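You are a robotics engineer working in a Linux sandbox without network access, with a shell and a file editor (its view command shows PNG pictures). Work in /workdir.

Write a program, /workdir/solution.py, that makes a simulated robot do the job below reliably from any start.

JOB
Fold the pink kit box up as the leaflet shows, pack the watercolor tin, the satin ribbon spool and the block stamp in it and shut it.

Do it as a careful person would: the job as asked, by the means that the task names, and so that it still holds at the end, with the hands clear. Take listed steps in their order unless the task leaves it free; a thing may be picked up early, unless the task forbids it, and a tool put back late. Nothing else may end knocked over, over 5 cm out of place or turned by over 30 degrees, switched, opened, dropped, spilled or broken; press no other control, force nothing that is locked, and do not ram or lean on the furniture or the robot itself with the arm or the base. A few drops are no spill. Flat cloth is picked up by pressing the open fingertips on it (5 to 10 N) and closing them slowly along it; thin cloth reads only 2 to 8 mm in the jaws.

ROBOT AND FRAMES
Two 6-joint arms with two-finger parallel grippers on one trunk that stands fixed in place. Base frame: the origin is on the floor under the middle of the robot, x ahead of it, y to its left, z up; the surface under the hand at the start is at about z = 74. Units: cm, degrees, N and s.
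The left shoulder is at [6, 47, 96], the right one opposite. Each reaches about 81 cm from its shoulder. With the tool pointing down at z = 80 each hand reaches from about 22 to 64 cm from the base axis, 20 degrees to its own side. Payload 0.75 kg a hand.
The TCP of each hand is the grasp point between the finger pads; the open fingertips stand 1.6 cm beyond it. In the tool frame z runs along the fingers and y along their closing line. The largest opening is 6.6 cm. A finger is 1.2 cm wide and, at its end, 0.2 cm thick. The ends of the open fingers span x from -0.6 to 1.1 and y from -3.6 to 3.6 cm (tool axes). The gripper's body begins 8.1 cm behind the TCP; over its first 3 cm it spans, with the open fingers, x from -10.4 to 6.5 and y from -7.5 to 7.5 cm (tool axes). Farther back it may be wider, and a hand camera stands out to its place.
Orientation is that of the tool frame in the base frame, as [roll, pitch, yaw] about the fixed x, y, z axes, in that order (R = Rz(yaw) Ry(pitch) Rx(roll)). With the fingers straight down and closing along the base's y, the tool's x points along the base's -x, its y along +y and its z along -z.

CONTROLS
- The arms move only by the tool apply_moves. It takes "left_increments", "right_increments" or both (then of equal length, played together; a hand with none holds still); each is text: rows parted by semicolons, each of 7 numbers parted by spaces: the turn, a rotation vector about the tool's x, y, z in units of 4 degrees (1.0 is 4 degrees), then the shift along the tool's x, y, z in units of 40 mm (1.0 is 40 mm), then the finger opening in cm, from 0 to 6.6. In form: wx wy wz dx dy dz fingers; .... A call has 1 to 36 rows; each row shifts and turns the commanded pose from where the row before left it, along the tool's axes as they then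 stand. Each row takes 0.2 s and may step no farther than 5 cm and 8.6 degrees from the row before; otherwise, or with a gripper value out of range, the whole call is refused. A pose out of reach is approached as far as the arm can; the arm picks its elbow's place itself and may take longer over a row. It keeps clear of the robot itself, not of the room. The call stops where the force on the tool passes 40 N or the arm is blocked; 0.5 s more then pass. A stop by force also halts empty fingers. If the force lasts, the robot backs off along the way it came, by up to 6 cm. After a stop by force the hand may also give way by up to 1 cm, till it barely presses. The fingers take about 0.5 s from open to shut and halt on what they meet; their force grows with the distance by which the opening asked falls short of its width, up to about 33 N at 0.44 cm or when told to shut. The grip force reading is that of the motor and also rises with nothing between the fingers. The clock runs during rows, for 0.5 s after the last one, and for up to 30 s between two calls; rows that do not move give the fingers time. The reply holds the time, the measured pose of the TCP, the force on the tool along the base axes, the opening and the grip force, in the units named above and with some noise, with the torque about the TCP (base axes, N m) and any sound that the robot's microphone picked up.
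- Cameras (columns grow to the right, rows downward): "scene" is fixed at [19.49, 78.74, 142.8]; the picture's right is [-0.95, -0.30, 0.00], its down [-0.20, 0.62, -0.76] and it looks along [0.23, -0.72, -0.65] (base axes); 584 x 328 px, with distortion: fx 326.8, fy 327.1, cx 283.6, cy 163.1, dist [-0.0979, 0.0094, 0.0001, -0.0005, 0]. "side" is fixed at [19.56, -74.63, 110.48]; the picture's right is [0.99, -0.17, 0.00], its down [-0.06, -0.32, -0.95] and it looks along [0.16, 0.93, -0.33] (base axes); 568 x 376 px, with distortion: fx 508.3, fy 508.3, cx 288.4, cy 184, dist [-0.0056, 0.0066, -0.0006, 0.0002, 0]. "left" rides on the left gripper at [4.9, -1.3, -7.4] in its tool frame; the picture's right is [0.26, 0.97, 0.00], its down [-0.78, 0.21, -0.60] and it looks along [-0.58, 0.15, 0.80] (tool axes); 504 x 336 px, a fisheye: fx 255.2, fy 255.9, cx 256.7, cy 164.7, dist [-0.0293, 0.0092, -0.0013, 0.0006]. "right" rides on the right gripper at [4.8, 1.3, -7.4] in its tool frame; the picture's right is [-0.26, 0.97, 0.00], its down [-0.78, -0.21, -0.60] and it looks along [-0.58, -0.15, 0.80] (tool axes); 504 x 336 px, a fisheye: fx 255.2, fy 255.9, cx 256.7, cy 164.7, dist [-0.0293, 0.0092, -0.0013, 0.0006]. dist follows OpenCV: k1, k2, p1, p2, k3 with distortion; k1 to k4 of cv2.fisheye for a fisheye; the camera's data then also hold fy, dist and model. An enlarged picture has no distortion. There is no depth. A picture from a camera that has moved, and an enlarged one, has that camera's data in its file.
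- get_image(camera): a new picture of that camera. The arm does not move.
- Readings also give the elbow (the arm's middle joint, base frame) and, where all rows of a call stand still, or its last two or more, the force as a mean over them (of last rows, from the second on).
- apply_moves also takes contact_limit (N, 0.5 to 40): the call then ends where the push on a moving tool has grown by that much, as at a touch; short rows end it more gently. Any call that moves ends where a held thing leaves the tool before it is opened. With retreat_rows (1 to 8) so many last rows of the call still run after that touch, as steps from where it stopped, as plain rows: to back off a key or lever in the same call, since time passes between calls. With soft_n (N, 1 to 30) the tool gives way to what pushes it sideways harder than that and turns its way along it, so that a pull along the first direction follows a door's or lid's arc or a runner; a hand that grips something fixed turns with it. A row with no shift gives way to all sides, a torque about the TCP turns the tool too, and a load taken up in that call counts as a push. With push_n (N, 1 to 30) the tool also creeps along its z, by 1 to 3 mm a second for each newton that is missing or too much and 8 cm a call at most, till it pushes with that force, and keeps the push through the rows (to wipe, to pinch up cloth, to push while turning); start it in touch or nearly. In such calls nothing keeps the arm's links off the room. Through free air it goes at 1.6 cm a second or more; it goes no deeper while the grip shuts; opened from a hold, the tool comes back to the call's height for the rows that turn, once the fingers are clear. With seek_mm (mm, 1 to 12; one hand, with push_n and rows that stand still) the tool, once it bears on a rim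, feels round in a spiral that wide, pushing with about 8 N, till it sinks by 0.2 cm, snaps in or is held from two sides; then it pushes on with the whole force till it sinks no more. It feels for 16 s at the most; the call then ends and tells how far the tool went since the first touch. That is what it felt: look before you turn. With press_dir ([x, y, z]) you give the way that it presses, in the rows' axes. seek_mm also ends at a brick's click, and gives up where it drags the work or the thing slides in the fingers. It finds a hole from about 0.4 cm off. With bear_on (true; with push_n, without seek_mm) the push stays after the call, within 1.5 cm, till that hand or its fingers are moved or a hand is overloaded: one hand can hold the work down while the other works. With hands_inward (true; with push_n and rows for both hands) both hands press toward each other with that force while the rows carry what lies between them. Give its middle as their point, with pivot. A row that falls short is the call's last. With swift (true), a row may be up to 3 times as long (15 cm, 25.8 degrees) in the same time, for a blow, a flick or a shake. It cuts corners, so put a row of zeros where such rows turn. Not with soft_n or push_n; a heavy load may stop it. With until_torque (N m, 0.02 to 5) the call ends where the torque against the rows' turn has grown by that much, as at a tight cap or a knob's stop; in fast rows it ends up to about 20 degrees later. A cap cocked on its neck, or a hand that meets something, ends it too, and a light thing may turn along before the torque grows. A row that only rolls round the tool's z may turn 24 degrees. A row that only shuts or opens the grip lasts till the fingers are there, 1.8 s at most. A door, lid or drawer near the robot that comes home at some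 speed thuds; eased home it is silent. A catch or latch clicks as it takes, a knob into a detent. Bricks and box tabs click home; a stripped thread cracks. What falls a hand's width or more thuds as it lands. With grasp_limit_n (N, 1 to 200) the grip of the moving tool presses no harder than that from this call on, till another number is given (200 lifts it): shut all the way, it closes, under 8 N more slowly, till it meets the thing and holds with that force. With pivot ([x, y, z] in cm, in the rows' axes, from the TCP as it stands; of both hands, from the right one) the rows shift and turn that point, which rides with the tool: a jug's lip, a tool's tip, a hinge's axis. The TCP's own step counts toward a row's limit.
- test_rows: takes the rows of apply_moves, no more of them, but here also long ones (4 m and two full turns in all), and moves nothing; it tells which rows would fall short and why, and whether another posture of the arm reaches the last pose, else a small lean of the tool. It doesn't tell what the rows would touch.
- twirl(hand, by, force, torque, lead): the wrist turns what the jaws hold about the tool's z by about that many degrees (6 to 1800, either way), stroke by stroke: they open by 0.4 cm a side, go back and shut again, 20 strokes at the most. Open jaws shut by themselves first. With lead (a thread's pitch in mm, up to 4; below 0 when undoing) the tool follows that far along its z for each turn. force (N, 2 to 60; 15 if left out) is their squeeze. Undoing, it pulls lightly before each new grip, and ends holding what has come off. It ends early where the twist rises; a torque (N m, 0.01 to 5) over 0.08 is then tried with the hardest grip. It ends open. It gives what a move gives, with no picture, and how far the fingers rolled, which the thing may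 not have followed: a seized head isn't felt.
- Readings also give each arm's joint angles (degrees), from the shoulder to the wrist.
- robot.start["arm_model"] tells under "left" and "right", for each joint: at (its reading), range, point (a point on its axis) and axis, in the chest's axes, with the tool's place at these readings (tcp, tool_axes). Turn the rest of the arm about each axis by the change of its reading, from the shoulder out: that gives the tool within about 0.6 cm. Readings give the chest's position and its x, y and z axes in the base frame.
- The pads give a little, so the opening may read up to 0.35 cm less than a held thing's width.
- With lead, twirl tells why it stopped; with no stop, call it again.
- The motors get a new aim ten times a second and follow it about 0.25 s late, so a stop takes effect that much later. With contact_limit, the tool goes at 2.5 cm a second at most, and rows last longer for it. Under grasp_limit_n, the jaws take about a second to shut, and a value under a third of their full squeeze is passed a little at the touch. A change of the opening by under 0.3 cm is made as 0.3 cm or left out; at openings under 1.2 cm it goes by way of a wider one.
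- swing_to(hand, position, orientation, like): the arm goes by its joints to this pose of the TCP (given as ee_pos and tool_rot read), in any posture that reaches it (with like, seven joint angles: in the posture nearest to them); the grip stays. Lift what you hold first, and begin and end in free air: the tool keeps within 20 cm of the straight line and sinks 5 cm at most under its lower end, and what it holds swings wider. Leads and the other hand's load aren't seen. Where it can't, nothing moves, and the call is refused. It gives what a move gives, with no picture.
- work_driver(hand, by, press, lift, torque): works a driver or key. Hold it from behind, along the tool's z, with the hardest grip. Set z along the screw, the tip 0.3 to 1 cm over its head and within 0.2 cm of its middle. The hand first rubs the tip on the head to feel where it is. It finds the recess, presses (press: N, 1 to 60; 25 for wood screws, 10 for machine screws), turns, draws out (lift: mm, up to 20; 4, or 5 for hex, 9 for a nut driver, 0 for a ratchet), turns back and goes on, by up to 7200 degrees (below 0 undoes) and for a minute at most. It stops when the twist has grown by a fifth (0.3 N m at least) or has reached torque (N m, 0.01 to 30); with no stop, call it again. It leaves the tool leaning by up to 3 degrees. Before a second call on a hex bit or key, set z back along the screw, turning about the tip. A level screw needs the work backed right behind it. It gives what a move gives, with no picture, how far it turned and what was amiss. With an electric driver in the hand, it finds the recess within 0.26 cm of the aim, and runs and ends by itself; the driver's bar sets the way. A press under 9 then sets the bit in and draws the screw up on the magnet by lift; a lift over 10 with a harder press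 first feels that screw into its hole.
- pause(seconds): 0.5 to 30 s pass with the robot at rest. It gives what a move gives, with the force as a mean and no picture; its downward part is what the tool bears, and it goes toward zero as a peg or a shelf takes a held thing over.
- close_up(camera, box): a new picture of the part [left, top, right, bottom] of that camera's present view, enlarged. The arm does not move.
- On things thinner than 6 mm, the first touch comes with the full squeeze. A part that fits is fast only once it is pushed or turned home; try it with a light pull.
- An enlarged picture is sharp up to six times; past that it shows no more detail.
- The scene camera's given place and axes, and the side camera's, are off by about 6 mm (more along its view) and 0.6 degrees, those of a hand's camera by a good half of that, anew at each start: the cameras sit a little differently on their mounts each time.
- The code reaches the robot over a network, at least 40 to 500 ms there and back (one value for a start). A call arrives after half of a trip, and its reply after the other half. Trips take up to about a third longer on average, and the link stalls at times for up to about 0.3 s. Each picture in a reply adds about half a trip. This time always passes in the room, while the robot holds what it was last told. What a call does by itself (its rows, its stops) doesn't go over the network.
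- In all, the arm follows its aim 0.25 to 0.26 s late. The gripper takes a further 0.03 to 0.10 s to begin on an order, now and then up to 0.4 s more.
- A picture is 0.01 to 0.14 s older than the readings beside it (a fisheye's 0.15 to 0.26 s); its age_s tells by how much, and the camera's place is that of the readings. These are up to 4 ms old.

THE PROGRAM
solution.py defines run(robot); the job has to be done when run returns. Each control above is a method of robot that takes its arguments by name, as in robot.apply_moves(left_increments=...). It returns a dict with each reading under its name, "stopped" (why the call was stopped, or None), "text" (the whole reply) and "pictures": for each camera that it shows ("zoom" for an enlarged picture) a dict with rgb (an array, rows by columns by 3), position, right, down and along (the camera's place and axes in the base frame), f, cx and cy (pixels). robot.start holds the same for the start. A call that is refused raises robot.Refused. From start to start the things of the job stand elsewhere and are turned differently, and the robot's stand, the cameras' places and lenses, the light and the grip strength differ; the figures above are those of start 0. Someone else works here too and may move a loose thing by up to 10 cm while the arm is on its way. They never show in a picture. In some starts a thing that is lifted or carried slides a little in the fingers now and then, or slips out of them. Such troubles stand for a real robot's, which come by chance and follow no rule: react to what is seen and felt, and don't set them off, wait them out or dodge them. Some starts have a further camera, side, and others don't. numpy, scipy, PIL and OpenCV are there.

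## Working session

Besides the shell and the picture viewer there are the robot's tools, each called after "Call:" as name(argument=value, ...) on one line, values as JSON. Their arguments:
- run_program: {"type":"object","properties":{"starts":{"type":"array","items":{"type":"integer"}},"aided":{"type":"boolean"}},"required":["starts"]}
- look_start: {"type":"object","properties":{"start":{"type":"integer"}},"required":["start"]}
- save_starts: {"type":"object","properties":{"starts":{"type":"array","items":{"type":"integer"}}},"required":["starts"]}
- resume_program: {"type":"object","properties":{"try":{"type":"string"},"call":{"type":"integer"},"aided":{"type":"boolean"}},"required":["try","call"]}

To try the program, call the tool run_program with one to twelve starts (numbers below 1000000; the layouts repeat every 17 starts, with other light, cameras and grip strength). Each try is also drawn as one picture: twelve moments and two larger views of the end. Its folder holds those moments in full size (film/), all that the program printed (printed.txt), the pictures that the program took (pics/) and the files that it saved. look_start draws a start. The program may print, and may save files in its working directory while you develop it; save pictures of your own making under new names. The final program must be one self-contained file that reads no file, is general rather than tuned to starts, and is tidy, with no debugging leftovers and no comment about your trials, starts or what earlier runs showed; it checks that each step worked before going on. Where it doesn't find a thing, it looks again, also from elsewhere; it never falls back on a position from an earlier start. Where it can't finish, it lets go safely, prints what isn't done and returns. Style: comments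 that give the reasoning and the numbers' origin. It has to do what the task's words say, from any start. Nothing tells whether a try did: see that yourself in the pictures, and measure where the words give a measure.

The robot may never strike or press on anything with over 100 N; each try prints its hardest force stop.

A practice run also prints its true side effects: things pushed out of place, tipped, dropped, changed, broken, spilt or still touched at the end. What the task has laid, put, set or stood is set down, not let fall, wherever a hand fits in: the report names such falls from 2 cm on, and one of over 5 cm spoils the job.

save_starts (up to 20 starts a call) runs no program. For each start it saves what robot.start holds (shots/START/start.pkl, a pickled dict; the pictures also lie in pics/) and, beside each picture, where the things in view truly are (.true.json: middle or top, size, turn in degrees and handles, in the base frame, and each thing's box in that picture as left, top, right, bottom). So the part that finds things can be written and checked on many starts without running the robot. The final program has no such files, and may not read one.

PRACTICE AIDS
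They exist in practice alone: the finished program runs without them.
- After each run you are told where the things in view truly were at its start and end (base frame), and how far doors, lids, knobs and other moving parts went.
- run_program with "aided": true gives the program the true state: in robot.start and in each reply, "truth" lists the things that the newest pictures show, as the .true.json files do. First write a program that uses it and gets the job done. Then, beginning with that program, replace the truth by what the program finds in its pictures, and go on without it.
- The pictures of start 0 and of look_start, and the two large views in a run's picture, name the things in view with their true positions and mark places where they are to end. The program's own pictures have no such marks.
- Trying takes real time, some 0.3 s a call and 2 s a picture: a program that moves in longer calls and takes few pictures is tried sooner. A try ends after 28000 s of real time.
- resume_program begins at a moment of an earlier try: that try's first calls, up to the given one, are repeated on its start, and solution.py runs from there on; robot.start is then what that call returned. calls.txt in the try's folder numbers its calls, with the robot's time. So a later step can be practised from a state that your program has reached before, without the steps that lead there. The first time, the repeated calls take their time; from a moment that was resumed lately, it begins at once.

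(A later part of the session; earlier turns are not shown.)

```bash
cd /workdir; cat src/c_arm.py src/d_track.py
```

```text
# ---------------------------------------------------------------- one arm: where it is, how to aim it

DOWN = np.diag([-1.0, 1.0, -1.0])      # fingers down, closing along the base's y
TIP = vec(0.33, 0, 1.6)                # middle of the fingers' end edge, in the tool frame
WRIST = vec(0, 0, -20)                 # where the last three joints meet, in the tool frame
ARM_LENGTH = 58.0                      # shoulder to wrist, with the elbow still a little bent
OPEN = 6.6
STIFFNESS = vec(0.85, 4.0, 4.0, 1.3, 0.7, 0.18)      # N m for a degree that a joint trails its command


class Trouble(Exception):
    """The job cannot go on."""


class Slipped(Trouble):
    """A carried thing has left the fingers."""


def gravity_torque(tool, points, axes):
    """N m on each joint, from rough link masses (kg); the filters scale it to the real arm."""
    masses = [(1, 0.8, 0.3 * points[1] + 0.7 * points[2]), (2, 0.32, (points[2] + points[3]) / 2),
              (3, 0.41, (points[3] + points[4]) / 2), (4, 0.12, (points[4] + points[5]) / 2),
              (5, 0.6, apply(tool, (-1.5, 0, -11)))]
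    lever = np.zeros((6, 3))
    for link, m, p in masses:
        lever[:link + 1] += m * (p - points[:link + 1])
    return -0.0981 * (axes[:, 0] * lever[:, 1] - axes[:, 1] * lever[:, 0])


def lean_and_twist(R):
    """An orientation as a lean of the fingers from straight down (rotation vector) after a twist."""
    axis = np.cross(-Z, R[:, 2])
    lean = unit(axis) * np.degrees(np.arctan2(np.linalg.norm(axis), -R[2, 2]))
    return np.r_[lean, yaw_of(from_rotvec(-lean) @ R @ DOWN.T)]


def carried(r):
    """Takes a shift and turn about a point to the shift and turn of the point r away from it."""
    K = np.eye(6)
    K[:3, 3:] = np.radians(np.cross(np.eye(3), r)).T
    return K


def nudged(T, e):
    """T shifted by e[:3] and turned by e[3:] about its own origin, in base axes."""
    return frame(from_rotvec(e[3:6]) @ T[:3, :3], T[:3, 3] + e[:3])


class Arm:
    """Two linear models stand between a wish and a command, both learnt while working.

    The true hand differs from its reading by offsets of the tool, the foot and the joints and by
    flex under weight (`offsets`, kept by the Tracker). The reading trails the command by each
    joint's friction, by sag and by what is unknown of the first command (`lag`, kept here).
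    """
    OFFSET_SD = np.r_[0.4, 0.4, 0.4, 0.7, 0.7, 3.0, 0.4, 0.4, 0.4, 0.4, 0.4, 0.4,
                      0.8, 0.8, 0.8, 2.0, 2.0, 0.1, 0.2, 0.8, 0.8, 0.5]

    def __init__(self, start, side):
        self.side, self.chain = side, Chain(start, side)
        self.offsets = np.zeros(len(self.OFFSET_SD))
        self.mount = np.eye(4)          # error of the camera's seat, in the tool frame
        self.q = self.chain.q0
        self.update(start)
        self.gap = OPEN
        # Dead bands (degrees), first command's error, sag (degrees per N m), local bias.
        self.lag = np.r_[0.09, 0.78, 0.35, 0.12, 0.18, 0.13, np.zeros(6), 0.15, 0.1, 0.55, 0.45, -0.2, np.zeros(6)]
        self.lag_cov = np.diag(np.r_[0.04, 0.12, 0.12, 0.08, 0.08, 0.06, np.zeros(6),
                                     0.04, 0.1, 0.5, 0.5, 0.7, [0.1] * 6] ** 2)
        self.touching = False
        self.restart()
        self.give_up()

    def update(self, reply):
        s = self.side
        self.read = frame(Rotation.from_euler("xyz", reply[s + "_tool_rot"], degrees=True).as_matrix(),
                          reply[s + "_ee_pos"])
        self.q = self.chain.ik(self.read, np.array(reply[s + "_joint angles"])[Chain.USED], 3)[0]
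        self.opening = reply[s + "_finger_gap"]
        self.force = np.array(reply[s + "_force"], float)

    def offset_basis(self, q):
        T, J = self.chain.jacobian(q)
        g = gravity_torque(*self.chain.links(q))
        return np.hstack([np.kron(np.eye(2), T[:3, :3]), carried(T[:3, 3] - self.chain.points[1]),
                          J[:, :5], (J * g)[:, 1:]])

    def true(self):
        """Where the tool truly is."""
        return nudged(self.read, self.offset_basis(self.q) @ self.offsets)

    def solve(self, pose, q):
        """Joint readings at which the tool truly has this pose, and the miss."""
        for _ in range(2):
            e = self.offset_basis(q) @ self.offsets
            q, miss = self.chain.ik(frame(from_rotvec(-e[3:]) @ pose[:3, :3], pose[:3, 3] - e[:3]), q)
        return q, miss

    def way_to(self, point):
        """The level direction from the shoulder to a point, and how far that is."""
        away = (point - self.chain.points[1]) * (1, 1, 0)
        return unit(away), np.linalg.norm(away)

    def in_reach(self, pose):
        """The pose, drawn level toward the shoulder as far as it is beyond the arm's length."""
        wrist = apply(pose, WRIST)
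        way, far = self.way_to(wrist)
        most = np.sqrt(max(ARM_LENGTH ** 2 - (wrist[2] - self.chain.points[1, 2]) ** 2, 0))
        return shifted(pose, min(most - far, 0) * way)

    def strain(self, pose):
        """A cost for the posture at this pose: stretched, near a joint's end, or with the wrist
        straight, where it would spin. Infinite where the pose is out of easy reach."""
        away = apply(pose, WRIST) - self.chain.points[1]
        spin, azimuth = lean_and_twist(pose[:3, :3])[3], np.degrees(np.arctan2(away[1], away[0]))
        if np.linalg.norm(away) > ARM_LENGTH or abs(spin) > 140:
            return np.inf
        s = self.chain.axes[0, 2]
        q, miss = self.chain.ik(pose, (s * azimuth, 30, 80, 0, 60, np.clip(s * (azimuth - spin), -170, 170)), 12)
        if miss > 0.1 or not (q[1] < 68 and 12 < q[4] < 115 and abs(q[3]) < 85 and abs(q[5]) < 160):
            return np.inf
        return max(45 - q[2], 0) / 10 + max(35 - q[4], 0) / 10 + abs(q[5]) / 90

    def lag_basis(self, q, friction):
        T, J = self.chain.jacobian(q)
        g = gravity_torque(*self.chain.links(q))
        soft_inverse = np.linalg.solve(J.T @ J + 2e-3 * np.eye(6), J.T)
        return np.hstack([-np.diag(friction), soft_inverse @ carried(T[:3, 3] - self.anchor),
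                          np.diag(g)[:, 1:], np.eye(6)])

    def row(self, pose, gap, load):
        """The row that brings the tool truly to pose; commands lead by the lag and by the load."""
        q, miss = self.solve(pose, self.q_wish)
        if miss > 0.3:
            raise Trouble("the %s hand cannot reach %s" % (self.side, np.round(pose[:3, 3], 1)))
        step = q - self.q_wish
        lead = self.chain.jacobian(q)[1].T @ (load * vec(1, 1, 1, *[np.pi / 180] * 3)) * 0.573 / STIFFNESS
        self.friction = np.clip(self.friction + (step + 0.2 * (lead - self.lead)) / 0.12, -1, 1)
        self.load, self.lead = load, lead
        self.lag_cov[17:, 17:] += np.eye(6) * 0.0012 * np.abs(step).max()
        self.q_cmd = q + lead - self.lag_basis(q, self.friction) @ self.lag
        new = self.chain.fk(self.q_cmd)
        x = untwist(inv(self.cmd) @ new)
        x /= max(1.0, np.linalg.norm(x[:3]) / 4.9, np.linalg.norm(x[3:]) / 8.5)
        self.cmd, self.q_wish, self.wish, self.gap = self.cmd @ twist(x), q, pose, gap
        return " ".join("%.5f" % v for v in (*x[3:] / 4, *x[:3] / 4, gap))

    def learn_lag(self):
        """After a move through free air, the lag that was left tells the model's terms."""
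        H = self.lag_basis(self.q, self.friction)
        noise = np.diag(0.07 ** 2 + ((1 - np.abs(self.friction)) * self.lag[:6]) ** 2)
        K = self.lag_cov @ H.T @ np.linalg.inv(H @ self.lag_cov @ H.T + noise)
        self.lag = self.lag + K @ (self.q - self.q_cmd - H @ self.lag)
        self.lag_cov = self.lag_cov - K @ H @ self.lag_cov

    def restart(self):
        """At the start and after a stop, the command is the one that just bears the arm where it is."""
        self.anchor = self.read[:3, 3].copy()
        self.friction = np.zeros(6)     # the side of its dead band that each joint is on, -1 to 1
        self.lag[6:12] = self.lag_cov[6:12, :] = self.lag_cov[:, 6:12] = 0
        self.lag_cov[6:12, 6:12] = np.diag([0.25, 0.25, 0.4, 0.7, 0.7, 0.4]) ** 2
        self.cmd = self.chain.fk(self.q - self.lag_basis(self.q, self.friction) @ self.lag)

    def give_up(self):
        """The wish becomes the pose where the tool is, with no load."""
        self.q_wish, self.wish = self.q.copy(), self.true()
        self.load = np.zeros(6)         # what the tool is asked to exert: N and N cm about the TCP
        self.lead = np.zeros(6)         # the joints' lead that exerts it


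# ---------------------------------------------------------------- finding the box in pictures

TABLE_Z = 74.0
LOCKED = 0.01       # how well the angle of a fold is known that the tabs hold fast
PINK = 0.085        # a tint halfway between the table's and the box's


def sample(image, px):
    return map_coordinates(image, [px[..., 1], px[..., 0]], order=int(image.dtype != bool), mode="nearest")


def peak(values, offsets):
    """For each row the offset and height of its highest inner value, refined by a parabola."""
    k, i = values[:, 1:-1].argmax(1) + 1, np.arange(len(values))
    a, b, c = values[i, k - 1], values[i, k], values[i, k + 1]
    fine = np.clip(0.5 * (a - c) / np.minimum(a - 2 * b + c, -1e-6), -1, 1)
    return offsets[k] + fine * (offsets[1] - offsets[0]), b


def image_normals(project, pts, along, outward):
    px = project(pts)
    t, o = project(pts + 0.03 * along) - px, project(pts + 0.03 * outward) - px
    n = np.stack([t[:, 1], -t[:, 0]], 1)
    n /= np.maximum(np.linalg.norm(n, axis=1, keepdims=True), 1e-9)
    return px, n * np.where((n * o).sum(1) < 0, -1, 1)[:, None]


def seat_camera(arm, pic):
    """The camera's error on its mount, from the outline of the open fingers; None if unclear."""
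    pts, along, out = [], [], []
    for s in (-1, 1):
        # The fingers' outline as this camera sees it: outer edge, end edge, inner edge (tool frame).
        for a, b, o, n in (((0.87, 3.71, 1.3), (1.33, 4.62, -0.9), Z, 10), ((0.62, 3.307, 1.6), (0.04, 3.307, 1.6), Z, 6),
                           ((-0.29, 3.35, 1.2), (-1.58, 3.7, -2.4), -Y, 12)):
            a, b = vec(*a) * (1, s, 1), vec(*b) * (1, s, 1)
            pts += list(np.linspace(a, b, n))
            along += [unit(b - a)] * n
            out += [o * (1, s, 1)] * n
    pts, along, out = map(np.array, (pts, along, out))
    grey = cv2.GaussianBlur(pic.rgb.astype(np.float32).mean(2), (0, 0), 0.7)
    seat = inv(arm.read) @ pic.pose
    x = np.zeros(6)
    for reach in (30, 25, 15, 8, 4, 3):
        px, n = image_normals(lambda p: pic.project(p, nudged(seat, x)), pts, along, out)
        s = np.arange(-reach - 1, reach + 1.01, 0.5)
        prof = sample(grey, px[:, None] + n[:, None] * s[:, None])
        d, step = peak(prof[:, 4:] - prof[:, :-4], s[2:-2])
        ok, c = step > 15, max(reach / 2, 1.5)

        def residuals(x):
            e = (((pic.project(pts, nudged(seat, x)) - px) * n).sum(1) - d)[ok] / 0.5
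            return np.r_[np.sign(e) * c * np.sqrt(np.log1p((e / c) ** 2)), x / vec(.35, .35, .35, .3, .3, .3)]
        x = least_squares(residuals, x).x
    good = np.sum(np.abs(residuals(x)[:-6]) < 1)
    return nudged(seat, x) @ inv(seat) if good > 0.75 * len(pts) else None


def ancestors(name):
    return [] if name == "floor" else ancestors(PANELS[name].parent) + [name]


MOVED_BY = np.array([[h in ancestors(n) for h in HINGES] for n in PANELS], float)


class View(Picture):
    """A picture with its camera's name, the arm's posture, and what is pink or robot in it."""

    def __init__(self, data, name, arm=None):
        super().__init__(data)
        self.name = name
        if arm:
            self.read, self.basis = arm.read, arm.offset_basis(arm.q)
        self.classify()

    def classify(self):
        rgb = cv2.GaussianBlur(self.rgb.astype(np.float32), (0, 0), 0.7)
        bright = rgb.max(2)
        level = np.percentile(bright, 85)
        # Magenta against green: near 0 for wood, grey and black, and linear in a blur's mix.
        self.pink = (rgb[..., 0] + rgb[..., 2]) / 2 - rgb[..., 1]
        smooth = cv2.GaussianBlur(rgb, (0, 0), 1.5)
        dark = (bright < 0.3 * level) | ((bright < 0.6 * level) & (np.ptp(smooth, axis=2) < 0.25 * bright))
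        self.robot = cv2.dilate(cv2.morphologyEx(dark.astype(np.uint8), cv2.MORPH_OPEN, np.ones((7, 7))), np.ones((5, 5))) > 0
        self.wood = (smooth[..., 1] - smooth[..., 2] > 0.13 * bright) & ~self.robot
        tint = self.pink / (bright + 20)
        self.tint = tint - (np.median(tint[self.wood]) if self.wood.mean() > 0.02 else -0.03)     # the table's is 0

    def plan(self, image, pose, T, lo, hi, step):
        """An image of this view laid on the xy plane of frame T (rows: y), and where that is in sight."""
        gx, gy = np.meshgrid(np.arange(lo[0], hi[0], step), np.arange(lo[1], hi[1], step))
        px = self.project(apply(T, np.stack([gx, gy, 0 * gx], -1)), pose).astype(np.float32)
        return cv2.remap(image, px[..., 0], px[..., 1], cv2.INTER_LINEAR), self.inside(px, 1)


class Edges:
    """The places in a view where, by the model, pink ends: at a cut edge or at a fold's skyline."""

    def __init__(self, view, pose, box, angles):
        self.view, self.pose, self.box, self.frames = view, pose, box, panel_frames(angles)
        panel, face = EDGE_PANEL, EDGE_FACE
        R = np.array([(box @ self.frames[n])[:3, :3] for n in PANELS])[panel]
        out, normal = np.einsum("nij,nj->ni", R, EDGE_NORMAL), R[:, :, 2]
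        W = apply(box, place(self.frames, panel, EDGE_POINT))
        sight = W - pose[:3, 3]
        distance = np.linalg.norm(sight, axis=1)
        sight /= distance[:, None]
        across = np.cross(np.cross(out, normal), sight)
        across /= np.maximum(np.linalg.norm(across, axis=1, keepdims=True), 1e-6)
        # The bare edge of the board isn't pink: where it shows, both its sides are ends of pink.
        bare = (face != 0) & ((out * sight).sum(1) < 0)
        way = np.where(bare[:, None], -face[:, None] * normal, out)
        across *= np.sign((across * way).sum(1))[:, None]
        W += HALF * np.where((face == 0)[:, None], across, face[:, None] * normal)
        px = view.project(W, pose)
        moves = np.stack([view.project(W + 0.02 * a, pose) - px for a in np.eye(3)], 1) / 0.02
        t = np.einsum("nij,ni->nj", moves, np.cross(out, normal))
        n = np.c_[t[:, 1], -t[:, 0]] / np.maximum(np.linalg.norm(t, axis=1, keepdims=True), 1e-9)
        n *= np.sign(np.einsum("nij,ni,nj->n", moves, across, n))[:, None]
        g = np.einsum("nij,nj->ni", moves, n)       # pixels across the edge for a cm
        width = 2 * HALF * np.abs((g * normal).sum(1)) * bare
        ok = view.inside(px, 4) & ((face * (normal * sight).sum(1) <= 0) | (width > 2))
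        i = np.flatnonzero(ok)
        scale = np.linalg.norm(g[i], axis=1)

        def depth(d):
            rays = view.rays(px[i] + n[i] * d[:, None], inv(box) @ pose)
            return first_panel(self.frames, apply(inv(box), pose[:3, 3]), rays)
        inner = depth(-np.maximum(2.5, np.where(face[i] == 0, 0.3, 0.08) * scale))
        outer = depth(np.maximum(2.5, 0.1 * scale))
        ok[i] = np.isfinite(inner) & (inner > distance[i] - 1) & (
            np.isinf(outer) | ((width[i] > 2.5) & (outer > distance[i] - 1)))
        ok &= ~view.robot[tuple(np.clip(px[:, ::-1], 0, (view.h - 1, view.w - 1)).astype(int).T)]
        self.panel, self.W, self.px, self.n, self.g = panel[ok], W[ok], px[ok], n[ok], g[ok]
        self.sd = np.hypot(0.4, 0.03 * np.linalg.norm(self.g, axis=1))

    def find(self, reach):
        """For each place the offset (pixels) of the best end of pink within reach, and if there is one."""
        most = np.ceil(reach.max(initial=3)) + 3
        s = np.arange(-most, most + 0.01, 0.5)
        q = self.px[:, None] + self.n[:, None] * s[:, None]
        pink, tint, free = (sample(im, q) for im in (self.view.pink, self.view.tint, ~self.view.robot))
        end = (tint[:, :-8] > PINK) & (tint[:, 8:] < 0.7 * tint[:, :-8]) & free[:, 4:-4]
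        off = s[4:-4] / reach[:, None]
        drop = pink[:, 2:-6] - pink[:, 6:-2]
        i = np.arange(len(drop))
        k = (drop * end * (np.abs(off) <= 1) * (1 - 0.6 * off ** 2))[:, 1:-1].argmax(1) + 1
        near = np.clip(k[:, None] + np.arange(-2, 3), 0, drop.shape[1] - 1)
        d, height = peak(drop[i[:, None], near], np.arange(-1, 1.1, 0.5))
        return s[4:-4][k] + d, end[i, k] & (np.abs(off[i, k]) <= 1) & (height > 4)

    def match(self, cov):
        """Offsets of the edges found, with their weights and their change with camera, box and folds."""
        def turned(point):
            return np.radians(np.cross(self.W - point, self.g))
        hinges = [(self.box @ self.frames[h], PANELS[h]) for h in HINGES]
        folds = np.array([turned(apply(T, p.hinge)) @ (T[:3, :3] @ p.axis) for T, p in hinges]).T
        J = np.hstack([-self.g, -turned(self.pose[:3, 3]), self.g, turned(self.box[:3, 3]), folds * MOVED_BY[self.panel]])
        d, found = self.find(np.clip(2.5 * np.sqrt(np.einsum("ij,jk,ik->i", J, cov, J)) + 3 * self.sd + 1, 0, 45))
        self.met = found & (np.abs(d) < 3 * self.sd)
        return J[found], d[found], self.sd[found] ** -2


def box_frame(b):
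    return frame(from_rotvec((b[3], b[4], 0)) @ rot(Z, b[5]), b[:3])


class Tracker:
    """One Kalman filter over the arms' offsets, the fixed cameras' errors, the box and its folds."""

    def __init__(self, arms):
        self.arms = arms
        parts = [("left", Arm.OFFSET_SD), ("right", Arm.OFFSET_SD), ("scene", [0.7] * 3 + [0.5] * 3),
                 ("side", [0.7] * 3 + [0.5] * 3), ("box", [2, 2, 0.03, 0.02, 0.02, 4]), ("folds", [0.1] * len(HINGES))]
        self.at, n = {}, 0
        for name, sd in parts:
            self.at[name] = slice(n, n + len(sd))
            n += len(sd)
        self.x = np.zeros(n)
        self.x[self.at["box"].start + 2] = TABLE_Z + HALF
        self.cov = np.diag(np.concatenate([sd for _, sd in parts]) ** 2)
        self.panel, self.met = np.zeros(0, int), np.zeros(0, bool)      # the last fit's edge places

    def copy(self):
        other = copy.copy(self)
        other.x, other.cov = self.x.copy(), self.cov.copy()
        return other

    @property
    def box(self):
        return box_frame(self.x[self.at["box"]])

    @property
    def angles(self):
        return dict(zip(HINGES, self.x[self.at["folds"]]))

    def reset(self, i, value, sd):
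        self.cov[i, :] = self.cov[:, i] = 0
        self.x[i], self.cov[i, i] = value, sd ** 2

    def expect_fold(self, name, angle, sd):
        self.reset(self.at["folds"].start + HINGES.index(name), angle, sd)

    def loosen(self, cm=0.8, deg=2.5):
        """Between two looks the box may have slid, and its bent creases may have crept."""
        i = np.r_[self.at["box"].start + np.array([0, 1, 5]), self.at["folds"]]
        creeps = (np.abs(self.x[i[3:]]) > 3) & (self.cov[i[3:], i[3:]] > (2 * LOCKED) ** 2)
        self.cov[i, i] += np.r_[cm, cm, deg, 1.0 * creeps] ** 2

    def corners(self):
        frames = panel_frames(self.angles)
        return np.vstack([apply(self.box @ frames[n], np.c_[p.outline, 0 * p.outline[:, 0]]) for n, p in PANELS.items()])

    def camera(self, view):
        """A view's true pose, how it changes with the state, and what no model explains (sd)."""
        H, at = np.zeros((6, len(self.x))), self.at[view.name]
        if view.name in self.arms:
            tool = nudged(view.read, view.basis @ self.x[at])
            pose = tool @ self.arms[view.name].mount @ inv(view.read) @ view.pose
            H[:, at] = carried(pose[:3, 3] - tool[:3, 3]) @ view.basis
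            return pose, H, [0.05] * 3 + [0.12] * 3
        H[:, at] = np.eye(6)
        return nudged(view.pose, self.x[at]), H, [0.01] * 6

    def place_box(self, pose, cm, deg):
        i = self.at["box"].start
        for k, value, sd in ((0, pose[0, 3], cm), (1, pose[1, 3], cm), (5, yaw_of(pose), deg)):
            self.reset(i + k, value, sd)

    def fitted(self, views, rounds=6):
        """A copy whose model edges are fitted to these views."""
        poses, H, sd = zip(*[self.camera(view) for view in views])
        rest, n = np.eye(len(self.x))[self.at["box"].start:], 6 * len(views)
        H = np.vstack([*H, rest])
        S = H @ self.cov @ H.T + np.diag(np.concatenate([*sd, np.zeros(len(rest))]) ** 2)
        z0 = np.r_[np.zeros(n), rest @ self.x]
        z, Si, C = z0.copy(), np.linalg.inv(S), S
        picks = [np.eye(len(z))[np.r_[i:i + 6, n:len(z)]] for i in range(0, n, 6)]      # each view's unknowns
        for k in range(rounds):
            wide = S * 0.25 ** k        # the search narrows as the fit settles
            box, angles = box_frame(z[n:n + 6]), dict(zip(HINGES, z[n + 6:]))
            edges = [Edges(view, nudged(pose, P[:6] @ z), box, angles) for view, pose, P in zip(views, poses, picks)]
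            J, d, w = zip(*[e.match(P @ (wide + 0.1 * C) @ P.T) for e, P in zip(edges, picks)])
            J, d, w = np.vstack([j @ P for j, P in zip(J, picks)]), np.concatenate(d), np.concatenate(w)
            scale, step = 1 + 0.15 * ((J @ wide) * J).sum(1) * w, np.zeros(len(z))
            for _ in range(4):
                # Cauchy weights; neighbours share their errors, so each counts as a quarter.
                rw = w / (1 + (d - J @ step) ** 2 * w / (2 * scale)) * 0.25
                C = np.linalg.inv(Si + (J.T * rw) @ J)
                step = C @ ((J.T * rw) @ d - Si @ (z - z0))
            z += step
        new, K = self.copy(), self.cov @ H.T @ Si
        new.x += K @ (z - z0)
        new.cov -= K @ (S - C) @ K.T
        new.panel, new.met = np.concatenate([e.panel for e in edges]), np.concatenate([e.met for e in edges])
        return new

    def share(self, fold=None):
        """How many of the edge places in sight the fit has met: of all, or of those that a fold moves."""
        met = self.met if fold is None else self.met[MOVED_BY[self.panel, HINGES.index(fold)] > 0]
        return met.sum() / max(len(met), 40 if fold is None else 8)

    def score(self):
        return self.met.sum() - 0.7 * (~self.met).sum()

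    def search(self, view, near=None):
        """Where on the table the box's outline covers most pink and has least around it: pose, score."""
        pose, step, lo = self.camera(view)[0], 0.5, vec(-15, -55)
        plane = frame(p=(0, 0, TABLE_Z + 2 * HALF))
        tint = np.clip(view.tint / PINK - 1, -1, 1) * ~view.robot
        tint, seen = view.plan(tint.astype(np.float32), pose, plane, lo, (105, 95), step)
        tint, best = tint * seen, (None, 0)
        frames = panel_frames(self.angles)
        at = self.box[:3, 3] if near else vec(42, 15, TABLE_Z)
        for yaw in yaw_of(self.box) + np.arange(-near, near + 1, 2) if near else np.arange(-180, 180, 4):
            shape = np.zeros((160, 160), np.uint8)
            for n, p in PANELS.items():
                rays = apply(flat_pose(*at, yaw) @ frames[n], np.c_[p.outline, 0 * p.outline[:, 0]]) - pose[:3, 3]
                cast = pose[:3, 3] + rays * (plane[2, 3] - pose[2, 3]) / np.minimum(rays[:, 2:], -1)
                cv2.fillPoly(shape, [np.round(((cast - at)[:, :2] / step + 80) * 8).astype(np.int32)], 1, shift=3)
            template = 2.0 * shape - cv2.dilate(shape, np.ones((13, 13)))
            fit = cv2.matchTemplate(tint, template.astype(np.float32), cv2.TM_CCORR) / np.abs(template).sum()
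            _, score, _, corner = cv2.minMaxLoc(fit)
            if score > best[1]:
                best = flat_pose(*lo + (vec(*corner) + 80) * step, TABLE_Z + HALF, yaw), score
        return best
```

```bash
cd /workdir; cat src/d_x_things.py src/e_bot.py src/e_see.py
```

```text
# ---------------------------------------------------------------- finding the things to pack

TIN, SPOOL, STAMP = "watercolor tin", "satin ribbon spool", "block stamp"
SIZE = {TIN: (10.0, 4.5, 1.6), SPOOL: (5.2, 5.2, 1.6), STAMP: (5.5, 3.6, 1.7)}
# The stamp has the table's colour, so it is known by the shade round its top and by its lettering:
# ink from 0 to 9, in cells of 1.5 mm.
LETTERING = (" 22 43 211 25     12            ",
             " 44 2612362351    35   2 1 1 1  ",
             " 442 5355945784   53  564525564 ",
             " 578263635 6754   61 3545655854 ",
             " 77565344628351  173346626735311",
             " 21 31112423 2    442142 22 3311")


def top_print(name, step):
    """The look of a thing's top, with step cm to a pixel (rows: its y)."""
    w, h = (2 * int((size / 2 + (0.5 if name == STAMP else -0.2)) / step) + 1 for size in SIZE[name][:2])
    x, y = np.meshgrid((np.arange(3 * w) - 1.5 * w + 0.5) * step / 3, (np.arange(3 * h) - 1.5 * h + 0.5) * step / 3)
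    im = np.empty((*x.shape, 3), np.float32)
    if name == TIN:
        im[:] = 220, 205, 180
        im[(np.abs(x) < 4.05) & (np.abs(y - 1.07) < 0.38)] = 135, 125, 105
        paints = (170, 32, 25), (215, 105, 30), (222, 185, 40), (55, 130, 55), (35, 130, 130), (55, 80, 165)
        for i, paint in enumerate(paints):
            im[np.hypot(x - 1.45 * (i - 2.5), y + 0.9) < 0.6] = paint
    elif name == SPOOL:
        im[:] = 150, 120, 140
        for radius, colour in ((2.6, (115, 65, 145)), (1.72, (225, 215, 200)), (0.9, (180, 170, 160))):
            im[np.hypot(x, y) < radius] = colour
    else:
        ink = np.array([[float(c) for c in row.replace(" ", "0")] for row in LETTERING])
        im[:] = 200 - 10 * map_coordinates(ink, [2.5 - y / 0.15, 15.5 + x / 0.15], order=1)[..., None]
        im[(np.abs(x) > SIZE[name][0] / 2) | (np.abs(y) > SIZE[name][1] / 2)] = 160
    return cv2.resize(im, (w, h), interpolation=cv2.INTER_AREA)


def match_print(name, view, pose, centre, radius, yaws, step):
    """The best matches of a thing's print within radius of centre, a point on its top: (score, pose)."""
    def telling(im):        # the stamp's print is faint beside the hand's shadow, which a high pass takes out
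        if name != STAMP:
            return im
        return im[..., 1] / (cv2.GaussianBlur(im[..., 1], (0, 0), 0.45 / step, borderType=cv2.BORDER_REPLICATE) + 5) - 1
    blur = max(0.6 * step, 0.1)
    template = telling(cv2.GaussianBlur(top_print(name, step), (0, 0), blur / step))
    h, w = template.shape[:2]
    half = (int((radius + 1) / step + np.hypot(h, w) / 2) + 0.5) * step
    px_size = np.linalg.norm(centre - pose[:3, 3]) / view.f[0]
    layers = np.dstack([cv2.GaussianBlur(view.rgb.astype(np.float32), (0, 0), max(0.8 * blur / px_size, 0.3)),
                        np.where(view.robot, np.nan, view.tint)]).astype(np.float32)
    plan, seen = view.plan(layers, pose, frame(p=centre), (step / 2 - half,) * 2, (half, half), step)
    marks = np.dstack([plan[..., 1], plan[..., 1] ** 2, np.nan_to_num(plan[..., 3]), seen & np.isfinite(plan[..., 3])])
    layers, mid, matches = (telling(plan[..., :3]), marks), (len(plan) - 1) / 2, []
    for yaw in yaws:
        turn = cv2.getRotationMatrix2D((mid, mid), float(yaw), 1)
        image, marks = (cv2.warpAffine(np.float32(layer), turn, plan.shape[:2]) for layer in layers)
        fit = cv2.matchTemplate(image, template, cv2.TM_CCOEFF_NORMED)
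        mean, square, tint, seen = np.moveaxis(cv2.blur(marks, (w, h))[h // 2:-(h // 2), w // 2:-(w // 2)], 2, 0)
        contrast = np.sqrt(np.maximum(square - mean ** 2, 0)) / (mean + 1)
        # A match takes no heed of contrast or mean colour, so wood grain and slots are ruled out by these.
        fit *= (seen > 0.9) & {TIN: contrast > 0.06, STAMP: (contrast > 0.03) & (tint < 0.13),
                               SPOOL: (contrast > 0.12) & (tint > 0.04)}[name]
        for row, column in np.argwhere((fit > 0.35) & (fit == cv2.dilate(fit, np.ones((h, h))))):
            shift = rot(Z, yaw) @ vec(column + w // 2 - mid, row + h // 2 - mid, 0) * step
            if np.linalg.norm(shift) < radius + 0.5:
                matches.append((fit[row, column], flat_pose(*centre + shift - SIZE[name][2] * Z, yaw)))
    return sorted(matches, key=lambda m: -m[0])


def find_thing(name, view, pose, foot, radius):
    """The places within radius of foot where a view may show a thing, best first: (score, pose)."""
    up, tried, found = SIZE[name][2] * Z, [], []
    for _, rough in match_print(name, view, pose, foot + up, radius, [0] if name == SPOOL else range(0, 360, 10), 0.2):
        if len(tried) < 8 and all(cm > 1.5 or deg > 25 for cm, deg in (gap_between(rough, T) for T in tried)):
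            tried.append(rough)
            yaws = [0] if name == SPOOL else yaw_of(rough) + np.arange(-9, 9.1, 1.5)
            found += match_print(name, view, pose, rough[:3, 3] + up, 0.3, yaws, 0.07)[:1]
    return sorted(found, key=lambda m: -m[0])


# ---------------------------------------------------------------- moving

class Path:
    """Rows for one hand, 0.2 s apart: true poses, openings, and the load that the tool exerts."""

    def __init__(self, arm):
        self.arm, self.rows = arm, []
        self.pose, self.gap, self.load = arm.wish, arm.gap, arm.load

    def to(self, pose, speed=14.0, spin=35.0, push=None, at=TIP, gap=None, rows=1):
        """The tool's point `at` goes straight (cm/s, degrees/s), and ends pushing with `push` (N)."""
        a, b = (np.r_[apply(T, at), lean_and_twist(T[:3, :3])] for T in (self.pose, pose))
        n = max(int(max(np.linalg.norm((b - a)[:3]) / speed, np.linalg.norm((b - a)[3:]) / spin) / 0.2) + 1, rows)
        load = np.zeros(6) if push is None else np.r_[push, np.cross(pose[:3, :3] @ at, push)]
        gap = self.gap if gap is None else gap
        for s in np.arange(1, n + 1) / n:
            x = a + s * (b - a)         # never through a twist of 180 degrees, where the wrist ends
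            T = frame(from_rotvec(x[3:6]) @ rot(Z, x[6]) @ DOWN, x[:3]) @ frame(p=-at)
            self.rows.append((T, self.gap + s * (gap - self.gap), self.load + s * (load - self.load)))
        self.pose, self.gap, self.load = pose, gap, load
        return self

    def through(self, poses, speed=4.0, spin=30.0):
        for pose in poses:
            self.to(pose, speed, spin)
        return self

    def over(self, pose, height, gap=None):
        """Up to that height of the fingertips, across, and down to pose."""
        def raised(T):
            return self.arm.in_reach(shifted(T, max(TABLE_Z + height - apply(T, TIP)[2], 0) * Z))
        return self.to(raised(self.pose)).to(raised(pose), gap=gap).to(pose, 10)

    def by(self, shift, speed=10.0):
        return self.to(shifted(self.pose, shift), speed)

    def grip(self, gap, rows=0):
        self.gap = gap
        return self.wait(rows)

    def wait(self, rows):
        self.rows += [(self.pose, self.gap, self.load)] * rows
        return self


def tool(point, z, y, finger=0.0):
    """Tool pose with the fingers along z, closing as nearly along y as can be, and their end at point.
    finger is the place along the closing line of the fingertip that is meant (0: their middle)."""
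    z = unit(z)
    y = unit(y - z * np.dot(y, z))
    R = np.column_stack([np.cross(y, z), y, z])
    return frame(R, point - R @ (TIP + finger * Y))


def hand(point, z, y, finger=0.0):
    """As tool(), but where the 0.96 cm long end edge slants, its lower corner has the point's height."""
    T = tool(point, z, y, finger)
    return shifted(T, 0.48 * abs(T[2, 0]) * Z)


def leaning(deg, toward):
    """The fingers' direction when the hand leans from the upright toward that level direction."""
    return -np.cos(np.radians(deg)) * Z - np.sin(np.radians(deg)) * unit(toward)


def cis(deg):
    return np.cos(np.radians(deg)), np.sin(np.radians(deg))


class Bot:
    def __init__(self, robot):
        self.robot = robot
        self.arms = {side: Arm(robot.start, side) for side in ("left", "right")}
        self.left, self.right = self.arms["left"], self.arms["right"]
        self.track = Tracker(self.arms)
        self.heard = ""
        self.first = {name: View(data, name, self.arms.get(name)) for name, data in robot.start["pictures"].items()}

    def call(self, name, **arguments):
        reply = getattr(self.robot, name)(**arguments)
        self.heard += "".join(re.findall("heard:.*", reply["text"]))
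        if "left_ee_pos" in reply:
            for arm in self.arms.values():
                arm.update(reply)
        return reply

    def play(self, *paths, free=True, carrying=False, **options):
        """Runs the paths together. free: the hands end in free air, so that their lag can be learnt."""
        count = max(len(p.rows) for p in paths)
        rows = {p.arm: p.wait(count - len(p.rows)).rows for p in paths}
        for arm in rows:
            if not arm.touching:
                arm.q_wish = arm.q
        while count:
            part = math.ceil(count / math.ceil(count / 36))
            plans = {arm: copy.copy(arm) for arm in rows}       # a row out of reach must leave the arms as they are
            text = {a.side + "_increments": ";".join(plans[a].row(*row) for row in rows[a][:part]) for a in rows}
            for arm, plan in plans.items():
                vars(arm).update(vars(plan))
            reply = self.call("apply_moves", **text, **options)
            short = re.search(".*out of reach.*", reply["text"])
            why = short.group() if short else reply["stopped"]
            if why:
                for arm in self.arms.values():
                    arm.restart()
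                row = re.search(r"row (\d+)", why)
                lost = row and "left the tool" in why
                if carrying or not lost:        # card that gives way in the fingers ends a call too
                    for p in paths:
                        p.arm.give_up()
                    raise (Slipped if lost else Trouble)("a move was stopped: " + why)
                part = max(min(int(row.group(1)), count - 3), 0)
                for arm in self.arms.values():
                    if all(p.arm is not arm for p in paths):
                        rows[arm] = [None] * part + self.press_anew(arm).wait(count).rows
                    arm.q_wish, arm.lead = arm.q, np.zeros(6)
            count, rows = count - part, {arm: rest[part:] for arm, rest in rows.items()}
        for p in paths:
            p.arm.touching = not free
            if free:
                p.arm.learn_lag()
        return reply

    def press_anew(self, arm):
        """A stop takes the load off both hands; a holding one puts it on again from where it is."""
        push = arm.load[:3]
        arm.give_up()
        return Path(arm).to(arm.wish, push=push, rows=3)

    def settle(self, arm, pose=None, within=0.08, tries=4):
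        """Small moves through free air until the fingertips are where they are wished."""
        pose = arm.wish if pose is None else pose
        for _ in range(tries):
            if np.linalg.norm(apply(arm.true(), TIP) - apply(pose, TIP)) < within:
                break
            self.play(Path(arm).to(pose).wait(1))

    def picture(self, name):
        return View(self.call("get_image", camera=name)["pictures"][name], name, self.arms.get(name))

    def zoom(self, name, points):
        """An enlarged picture of a fixed camera that holds these points."""
        full = self.first[name]
        px = full.project(points)
        lo = np.clip(px.min(0) - 4, 0, (full.w - 20, full.h - 20))
        box = [float(v) for v in (*lo, *np.clip(px.max(0) + 4, lo + 19, (full.w, full.h)))]
        return View(self.call("close_up", camera=name, box=box)["pictures"]["zoom"], name)


# ---------------------------------------------------------------- looking

SURE = 0.66         # a thing's print scores over 0.7 from close by; wood, box and leaflet under 0.6
MAP_LO, MAP_HI = (15, -60), (85, 40)


def footprint(name, pose):
    """Points round a thing's foot."""
    ring = np.array([(*cis(a), 0) for a in range(0, 360, 15)])
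    if name != SPOOL:
        ring /= np.abs(ring).max(1, keepdims=True)
    return apply(pose, ring * SIZE[name] / 2)


def distance_to(name, pose, points):
    """The level distance of each point from a thing."""
    half = vec(*SIZE[name][:2]) / 2
    r = half[0] if name == SPOOL else 0
    return np.linalg.norm(np.maximum(np.abs(apply(inv(pose), points)[..., :2]) - half + r, 0), axis=-1) - r


class Watcher(Bot):
    def __init__(self, robot):
        super().__init__(robot)
        self.fixed = [name for name in self.first if name not in self.arms]
        self.things = {}
        self.table = np.zeros(np.subtract(MAP_HI, MAP_LO)[::-1])      # votes for table top, a cm a cell

    def adopt(self, track):
        self.track = track
        for side, arm in self.arms.items():
            arm.offsets = track.x[track.at[side]].copy()

    def find_box(self, views, near=None):
        """The best fit that starts from where any one view shows the box's outline."""
        fits = [self.track.fitted(views)] if near else []
        for pose, score in (self.track.search(view, near) for view in views):
            if score > 0.35 and all(gap_between(pose, f.box)[0] > 1.5 for f in fits):
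                guess = self.track.copy()
                guess.place_box(pose, 1.5, 3)
                fits.append(guess.fitted(views))
        return max(fits, key=Tracker.score, default=self.track)

    def see(self, *arms, **doubts):
        """Measures box and folds with the fixed cameras and these hands'. doubts names folds that
        may not have come out as expected, each with the range in which it may be."""
        around = np.vstack([self.track.corners() + d for d in (3 * X, -3 * X, 3 * Y, -3 * Y, 4 * Z)])
        views = [self.zoom(name, around) for name in self.fixed] + [self.picture(arm.side) for arm in arms]
        self.track.loosen()
        best = self.track.fitted(views)
        if best.share() < 0.7:
            views += [self.picture(name) for name in self.fixed]
            best = self.find_box(views, near=40)
        prior = self.track.copy()
        for name, (lo, hi) in doubts.items():
            for angle in np.arange(lo, hi + 1, 14):
                guess = prior.copy()
                guess.place_box(best.box, 0.8, 2.5)
                guess.expect_fold(name, angle, 6)
                guess = guess.fitted(views)
                if guess.score() > best.score() + 4:
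                    best = guess
            prior.expect_fold(name, best.angles[name], 5)
        self.seen(views, best)
        if best.share() < 0.5:
            raise Trouble("the box cannot be made out")
        self.adopt(best)
        return views

    def box_distance(self, point):
        """How far a point is beside or before the tray."""
        u, v, _ = apply(inv(self.track.box), point)
        return np.hypot(max(abs(u) - SIDE_U, 0), max(-WALL_V - v, 0))

    def walled_in(self, point):
        return self.track.angles["front"] > 45 and self.box_distance(point) == 0

    def look_at(self, arm, point, height=9.0, swing=0.0):
        """Brings a hand's camera to look at a point from the shoulder's side, or swing degrees round."""
        way, _ = arm.way_to(point)
        for short, more in product((1 if self.walled_in(point) else 7, 14, 21, 28), (0, 30, -30, 60, -60)):
            sight = rot(Z, swing + more) @ way
            poses = [hand(point + height * Z - short * sight - height * np.tan(np.radians(lean)) * way,
                          leaning(lean, -way), np.cross(Z, sight)) for lean in (0, 10, 20, 30)]
            pose = min(poses, key=arm.strain)
            if arm.strain(pose) < np.inf and pose[0, 3] > 26:      # the arms' platform ends at x = 17
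                self.play(Path(arm).over(pose, height + 2, gap=OPEN).wait(1))
                return True
        return False

    def rest(self, *arms):
        """Hands go up to their own sides, where their cameras still see the box."""
        paths = []
        for arm in arms:
            s = 1 if arm is self.left else -1
            pose = hand(vec(33, 3 + 26 * s, TABLE_Z + 19), leaning(10, s * Y), vec(s, 0.5, 0))
            if gap_between(arm.wish, pose)[0] > 1:
                paths.append(Path(arm).over(pose, 19, gap=OPEN).wait(1))
        if paths:
            self.play(*paths)

    def withdraw(self):
        """Both hands let go of what they touch, back away along their fingers and go to rest.
        A holding hand goes last, since sprung card may cling to the other one's fingers."""
        def hold_on(arm):
            self.play(self.press_anew(arm), free=False)

        def back_away(arm):
            arm.give_up()
            p = Path(arm).grip(min(arm.opening + 1.5, OPEN), 3)
            self.play(p.to(arm.in_reach(p.pose @ frame(p=-7 * Z)), 6), grasp_limit_n=200)
        first, last = sorted(self.arms.values(), key=lambda arm: np.linalg.norm(arm.load))
        self.went_well(hold_on, last)
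        self.went_well(back_away, first)
        self.went_well(back_away, last)
        for arm in sorted(self.arms.values(), key=lambda arm: -arm.wish[2, 3]):
            if not self.went_well(self.rest, arm):
                self.went_well(self.swing_home, arm)

    def went_well(self, action, *arguments):
        try:
            action(*arguments)
        except (Trouble, self.robot.Refused) as why:
            print("Trouble:", why)
            return False
        return True

    def swing_home(self, arm):
        """Where no straight way leads out of a posture, the arm goes back to its first one."""
        start = self.robot.start
        self.call("swing_to", hand=arm.side, position=start[arm.side + "_ee_pos"],
                  orientation=start[arm.side + "_tool_rot"], like=start[arm.side + "_joint angles"])
        arm.restart()
        arm.give_up()

    def nearer(self, point):
        """The hand that is to deal with a point; the other one makes room. A raised lid bars the left one."""
        arm = self.right if self.right.way_to(point)[1] < 73 or self.track.angles["back"] > 15 else self.left
        self.rest(self.left if arm is self.right else self.right)
        return arm

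    def map_table(self, view):
        votes = np.where(view.wood | (view.tint > PINK), 1, -1) * ~view.robot
        votes, seen = view.plan(votes.astype(np.float32), self.track.camera(view)[0], frame(p=TABLE_Z * Z), MAP_LO, MAP_HI, 1)
        self.table += votes * seen

    def on_table(self, points):
        return np.mean(sample(self.table, points[:, :2] - MAP_LO) > 0) > 0.9

    def candidates(self, name, views, foot, radius):
        """Where the views may show a thing, best first, but not on another: (score, pose)."""
        found = [m for view in views for m in find_thing(name, view, self.track.camera(view)[0], foot, radius)]
        others = [(n, T) for n, T in self.things.items() if n != name]
        found = [m for m in found if min(arm.way_to(m[1][:3, 3])[1] for arm in self.arms.values()) < 78]
        return sorted((m for m in found if all(distance_to(n, T, m[1][:3, 3]) > 0.3 for n, T in others)), key=lambda m: -m[0])

    def spot(self, name, arm, foot):
        """Takes a thing's pose from a hand's picture, if that shows it near foot."""
        found = self.candidates(name, [self.picture(arm.side)], foot, 12)
        self.spotted(name, found)
        known = found and name in self.things and gap_between(found[0][1], self.things[name])[0] < 1.5
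        if not found or found[0][0] < SURE - 0.1 * known:
            return False
        self.things[name] = found[0][1]
        return True

    def confirm(self, name, foot):
        """Looks at a place from close by, and anew if the thing shows beside it."""
        for _ in range(3):
            arm = self.nearer(foot)
            if not (self.look_at(arm, foot) and self.spot(name, arm, foot)):
                break
            foot, before = self.things[name][:3, 3], foot
            if np.linalg.norm(foot - before) < 4:
                return True
        self.things.pop(name, None)
        return False

    def survey(self, names):
        """Finds things anew: from high up and with the fixed cameras, then each from close by."""
        middle = vec(48, -12, TABLE_Z)
        area = middle + np.array([(x, y, 0) for x in (-24, 24) for y in (-28, 28)])
        for swing in (0, -35, 35):
            self.rest(self.left)
            views = []
            for x, y in ((42, -8), (60, -4), (60, -26), (42, -28)):
                if self.look_at(self.right, vec(x, y, TABLE_Z), 19, swing):
                    views.append(self.picture("right"))
                    self.map_table(views[-1])
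            views += [self.zoom(name, area) for name in self.fixed] + [self.picture("left")]
            for name in [n for n in SIZE if n in names and n not in self.things]:
                tried = []
                for score, pose in self.candidates(name, views, middle, 34):
                    if len(tried) < 4 and score > SURE - 0.1 and all(gap_between(pose, T)[0] > 6 for T in tried):
                        tried.append(pose)
                        if self.confirm(name, pose[:3, 3]):
                            break
            if all(name in self.things for name in names):
                return
        raise Trouble("the %s is not to be found" % " and the ".join(n for n in names if n not in self.things))

    def locate(self, name):
        if not (name in self.things and self.confirm(name, self.things[name][:3, 3])):
            self.survey([name])

    def seen(self, views, best):
        pass

    def spotted(self, name, found):
        pass
```

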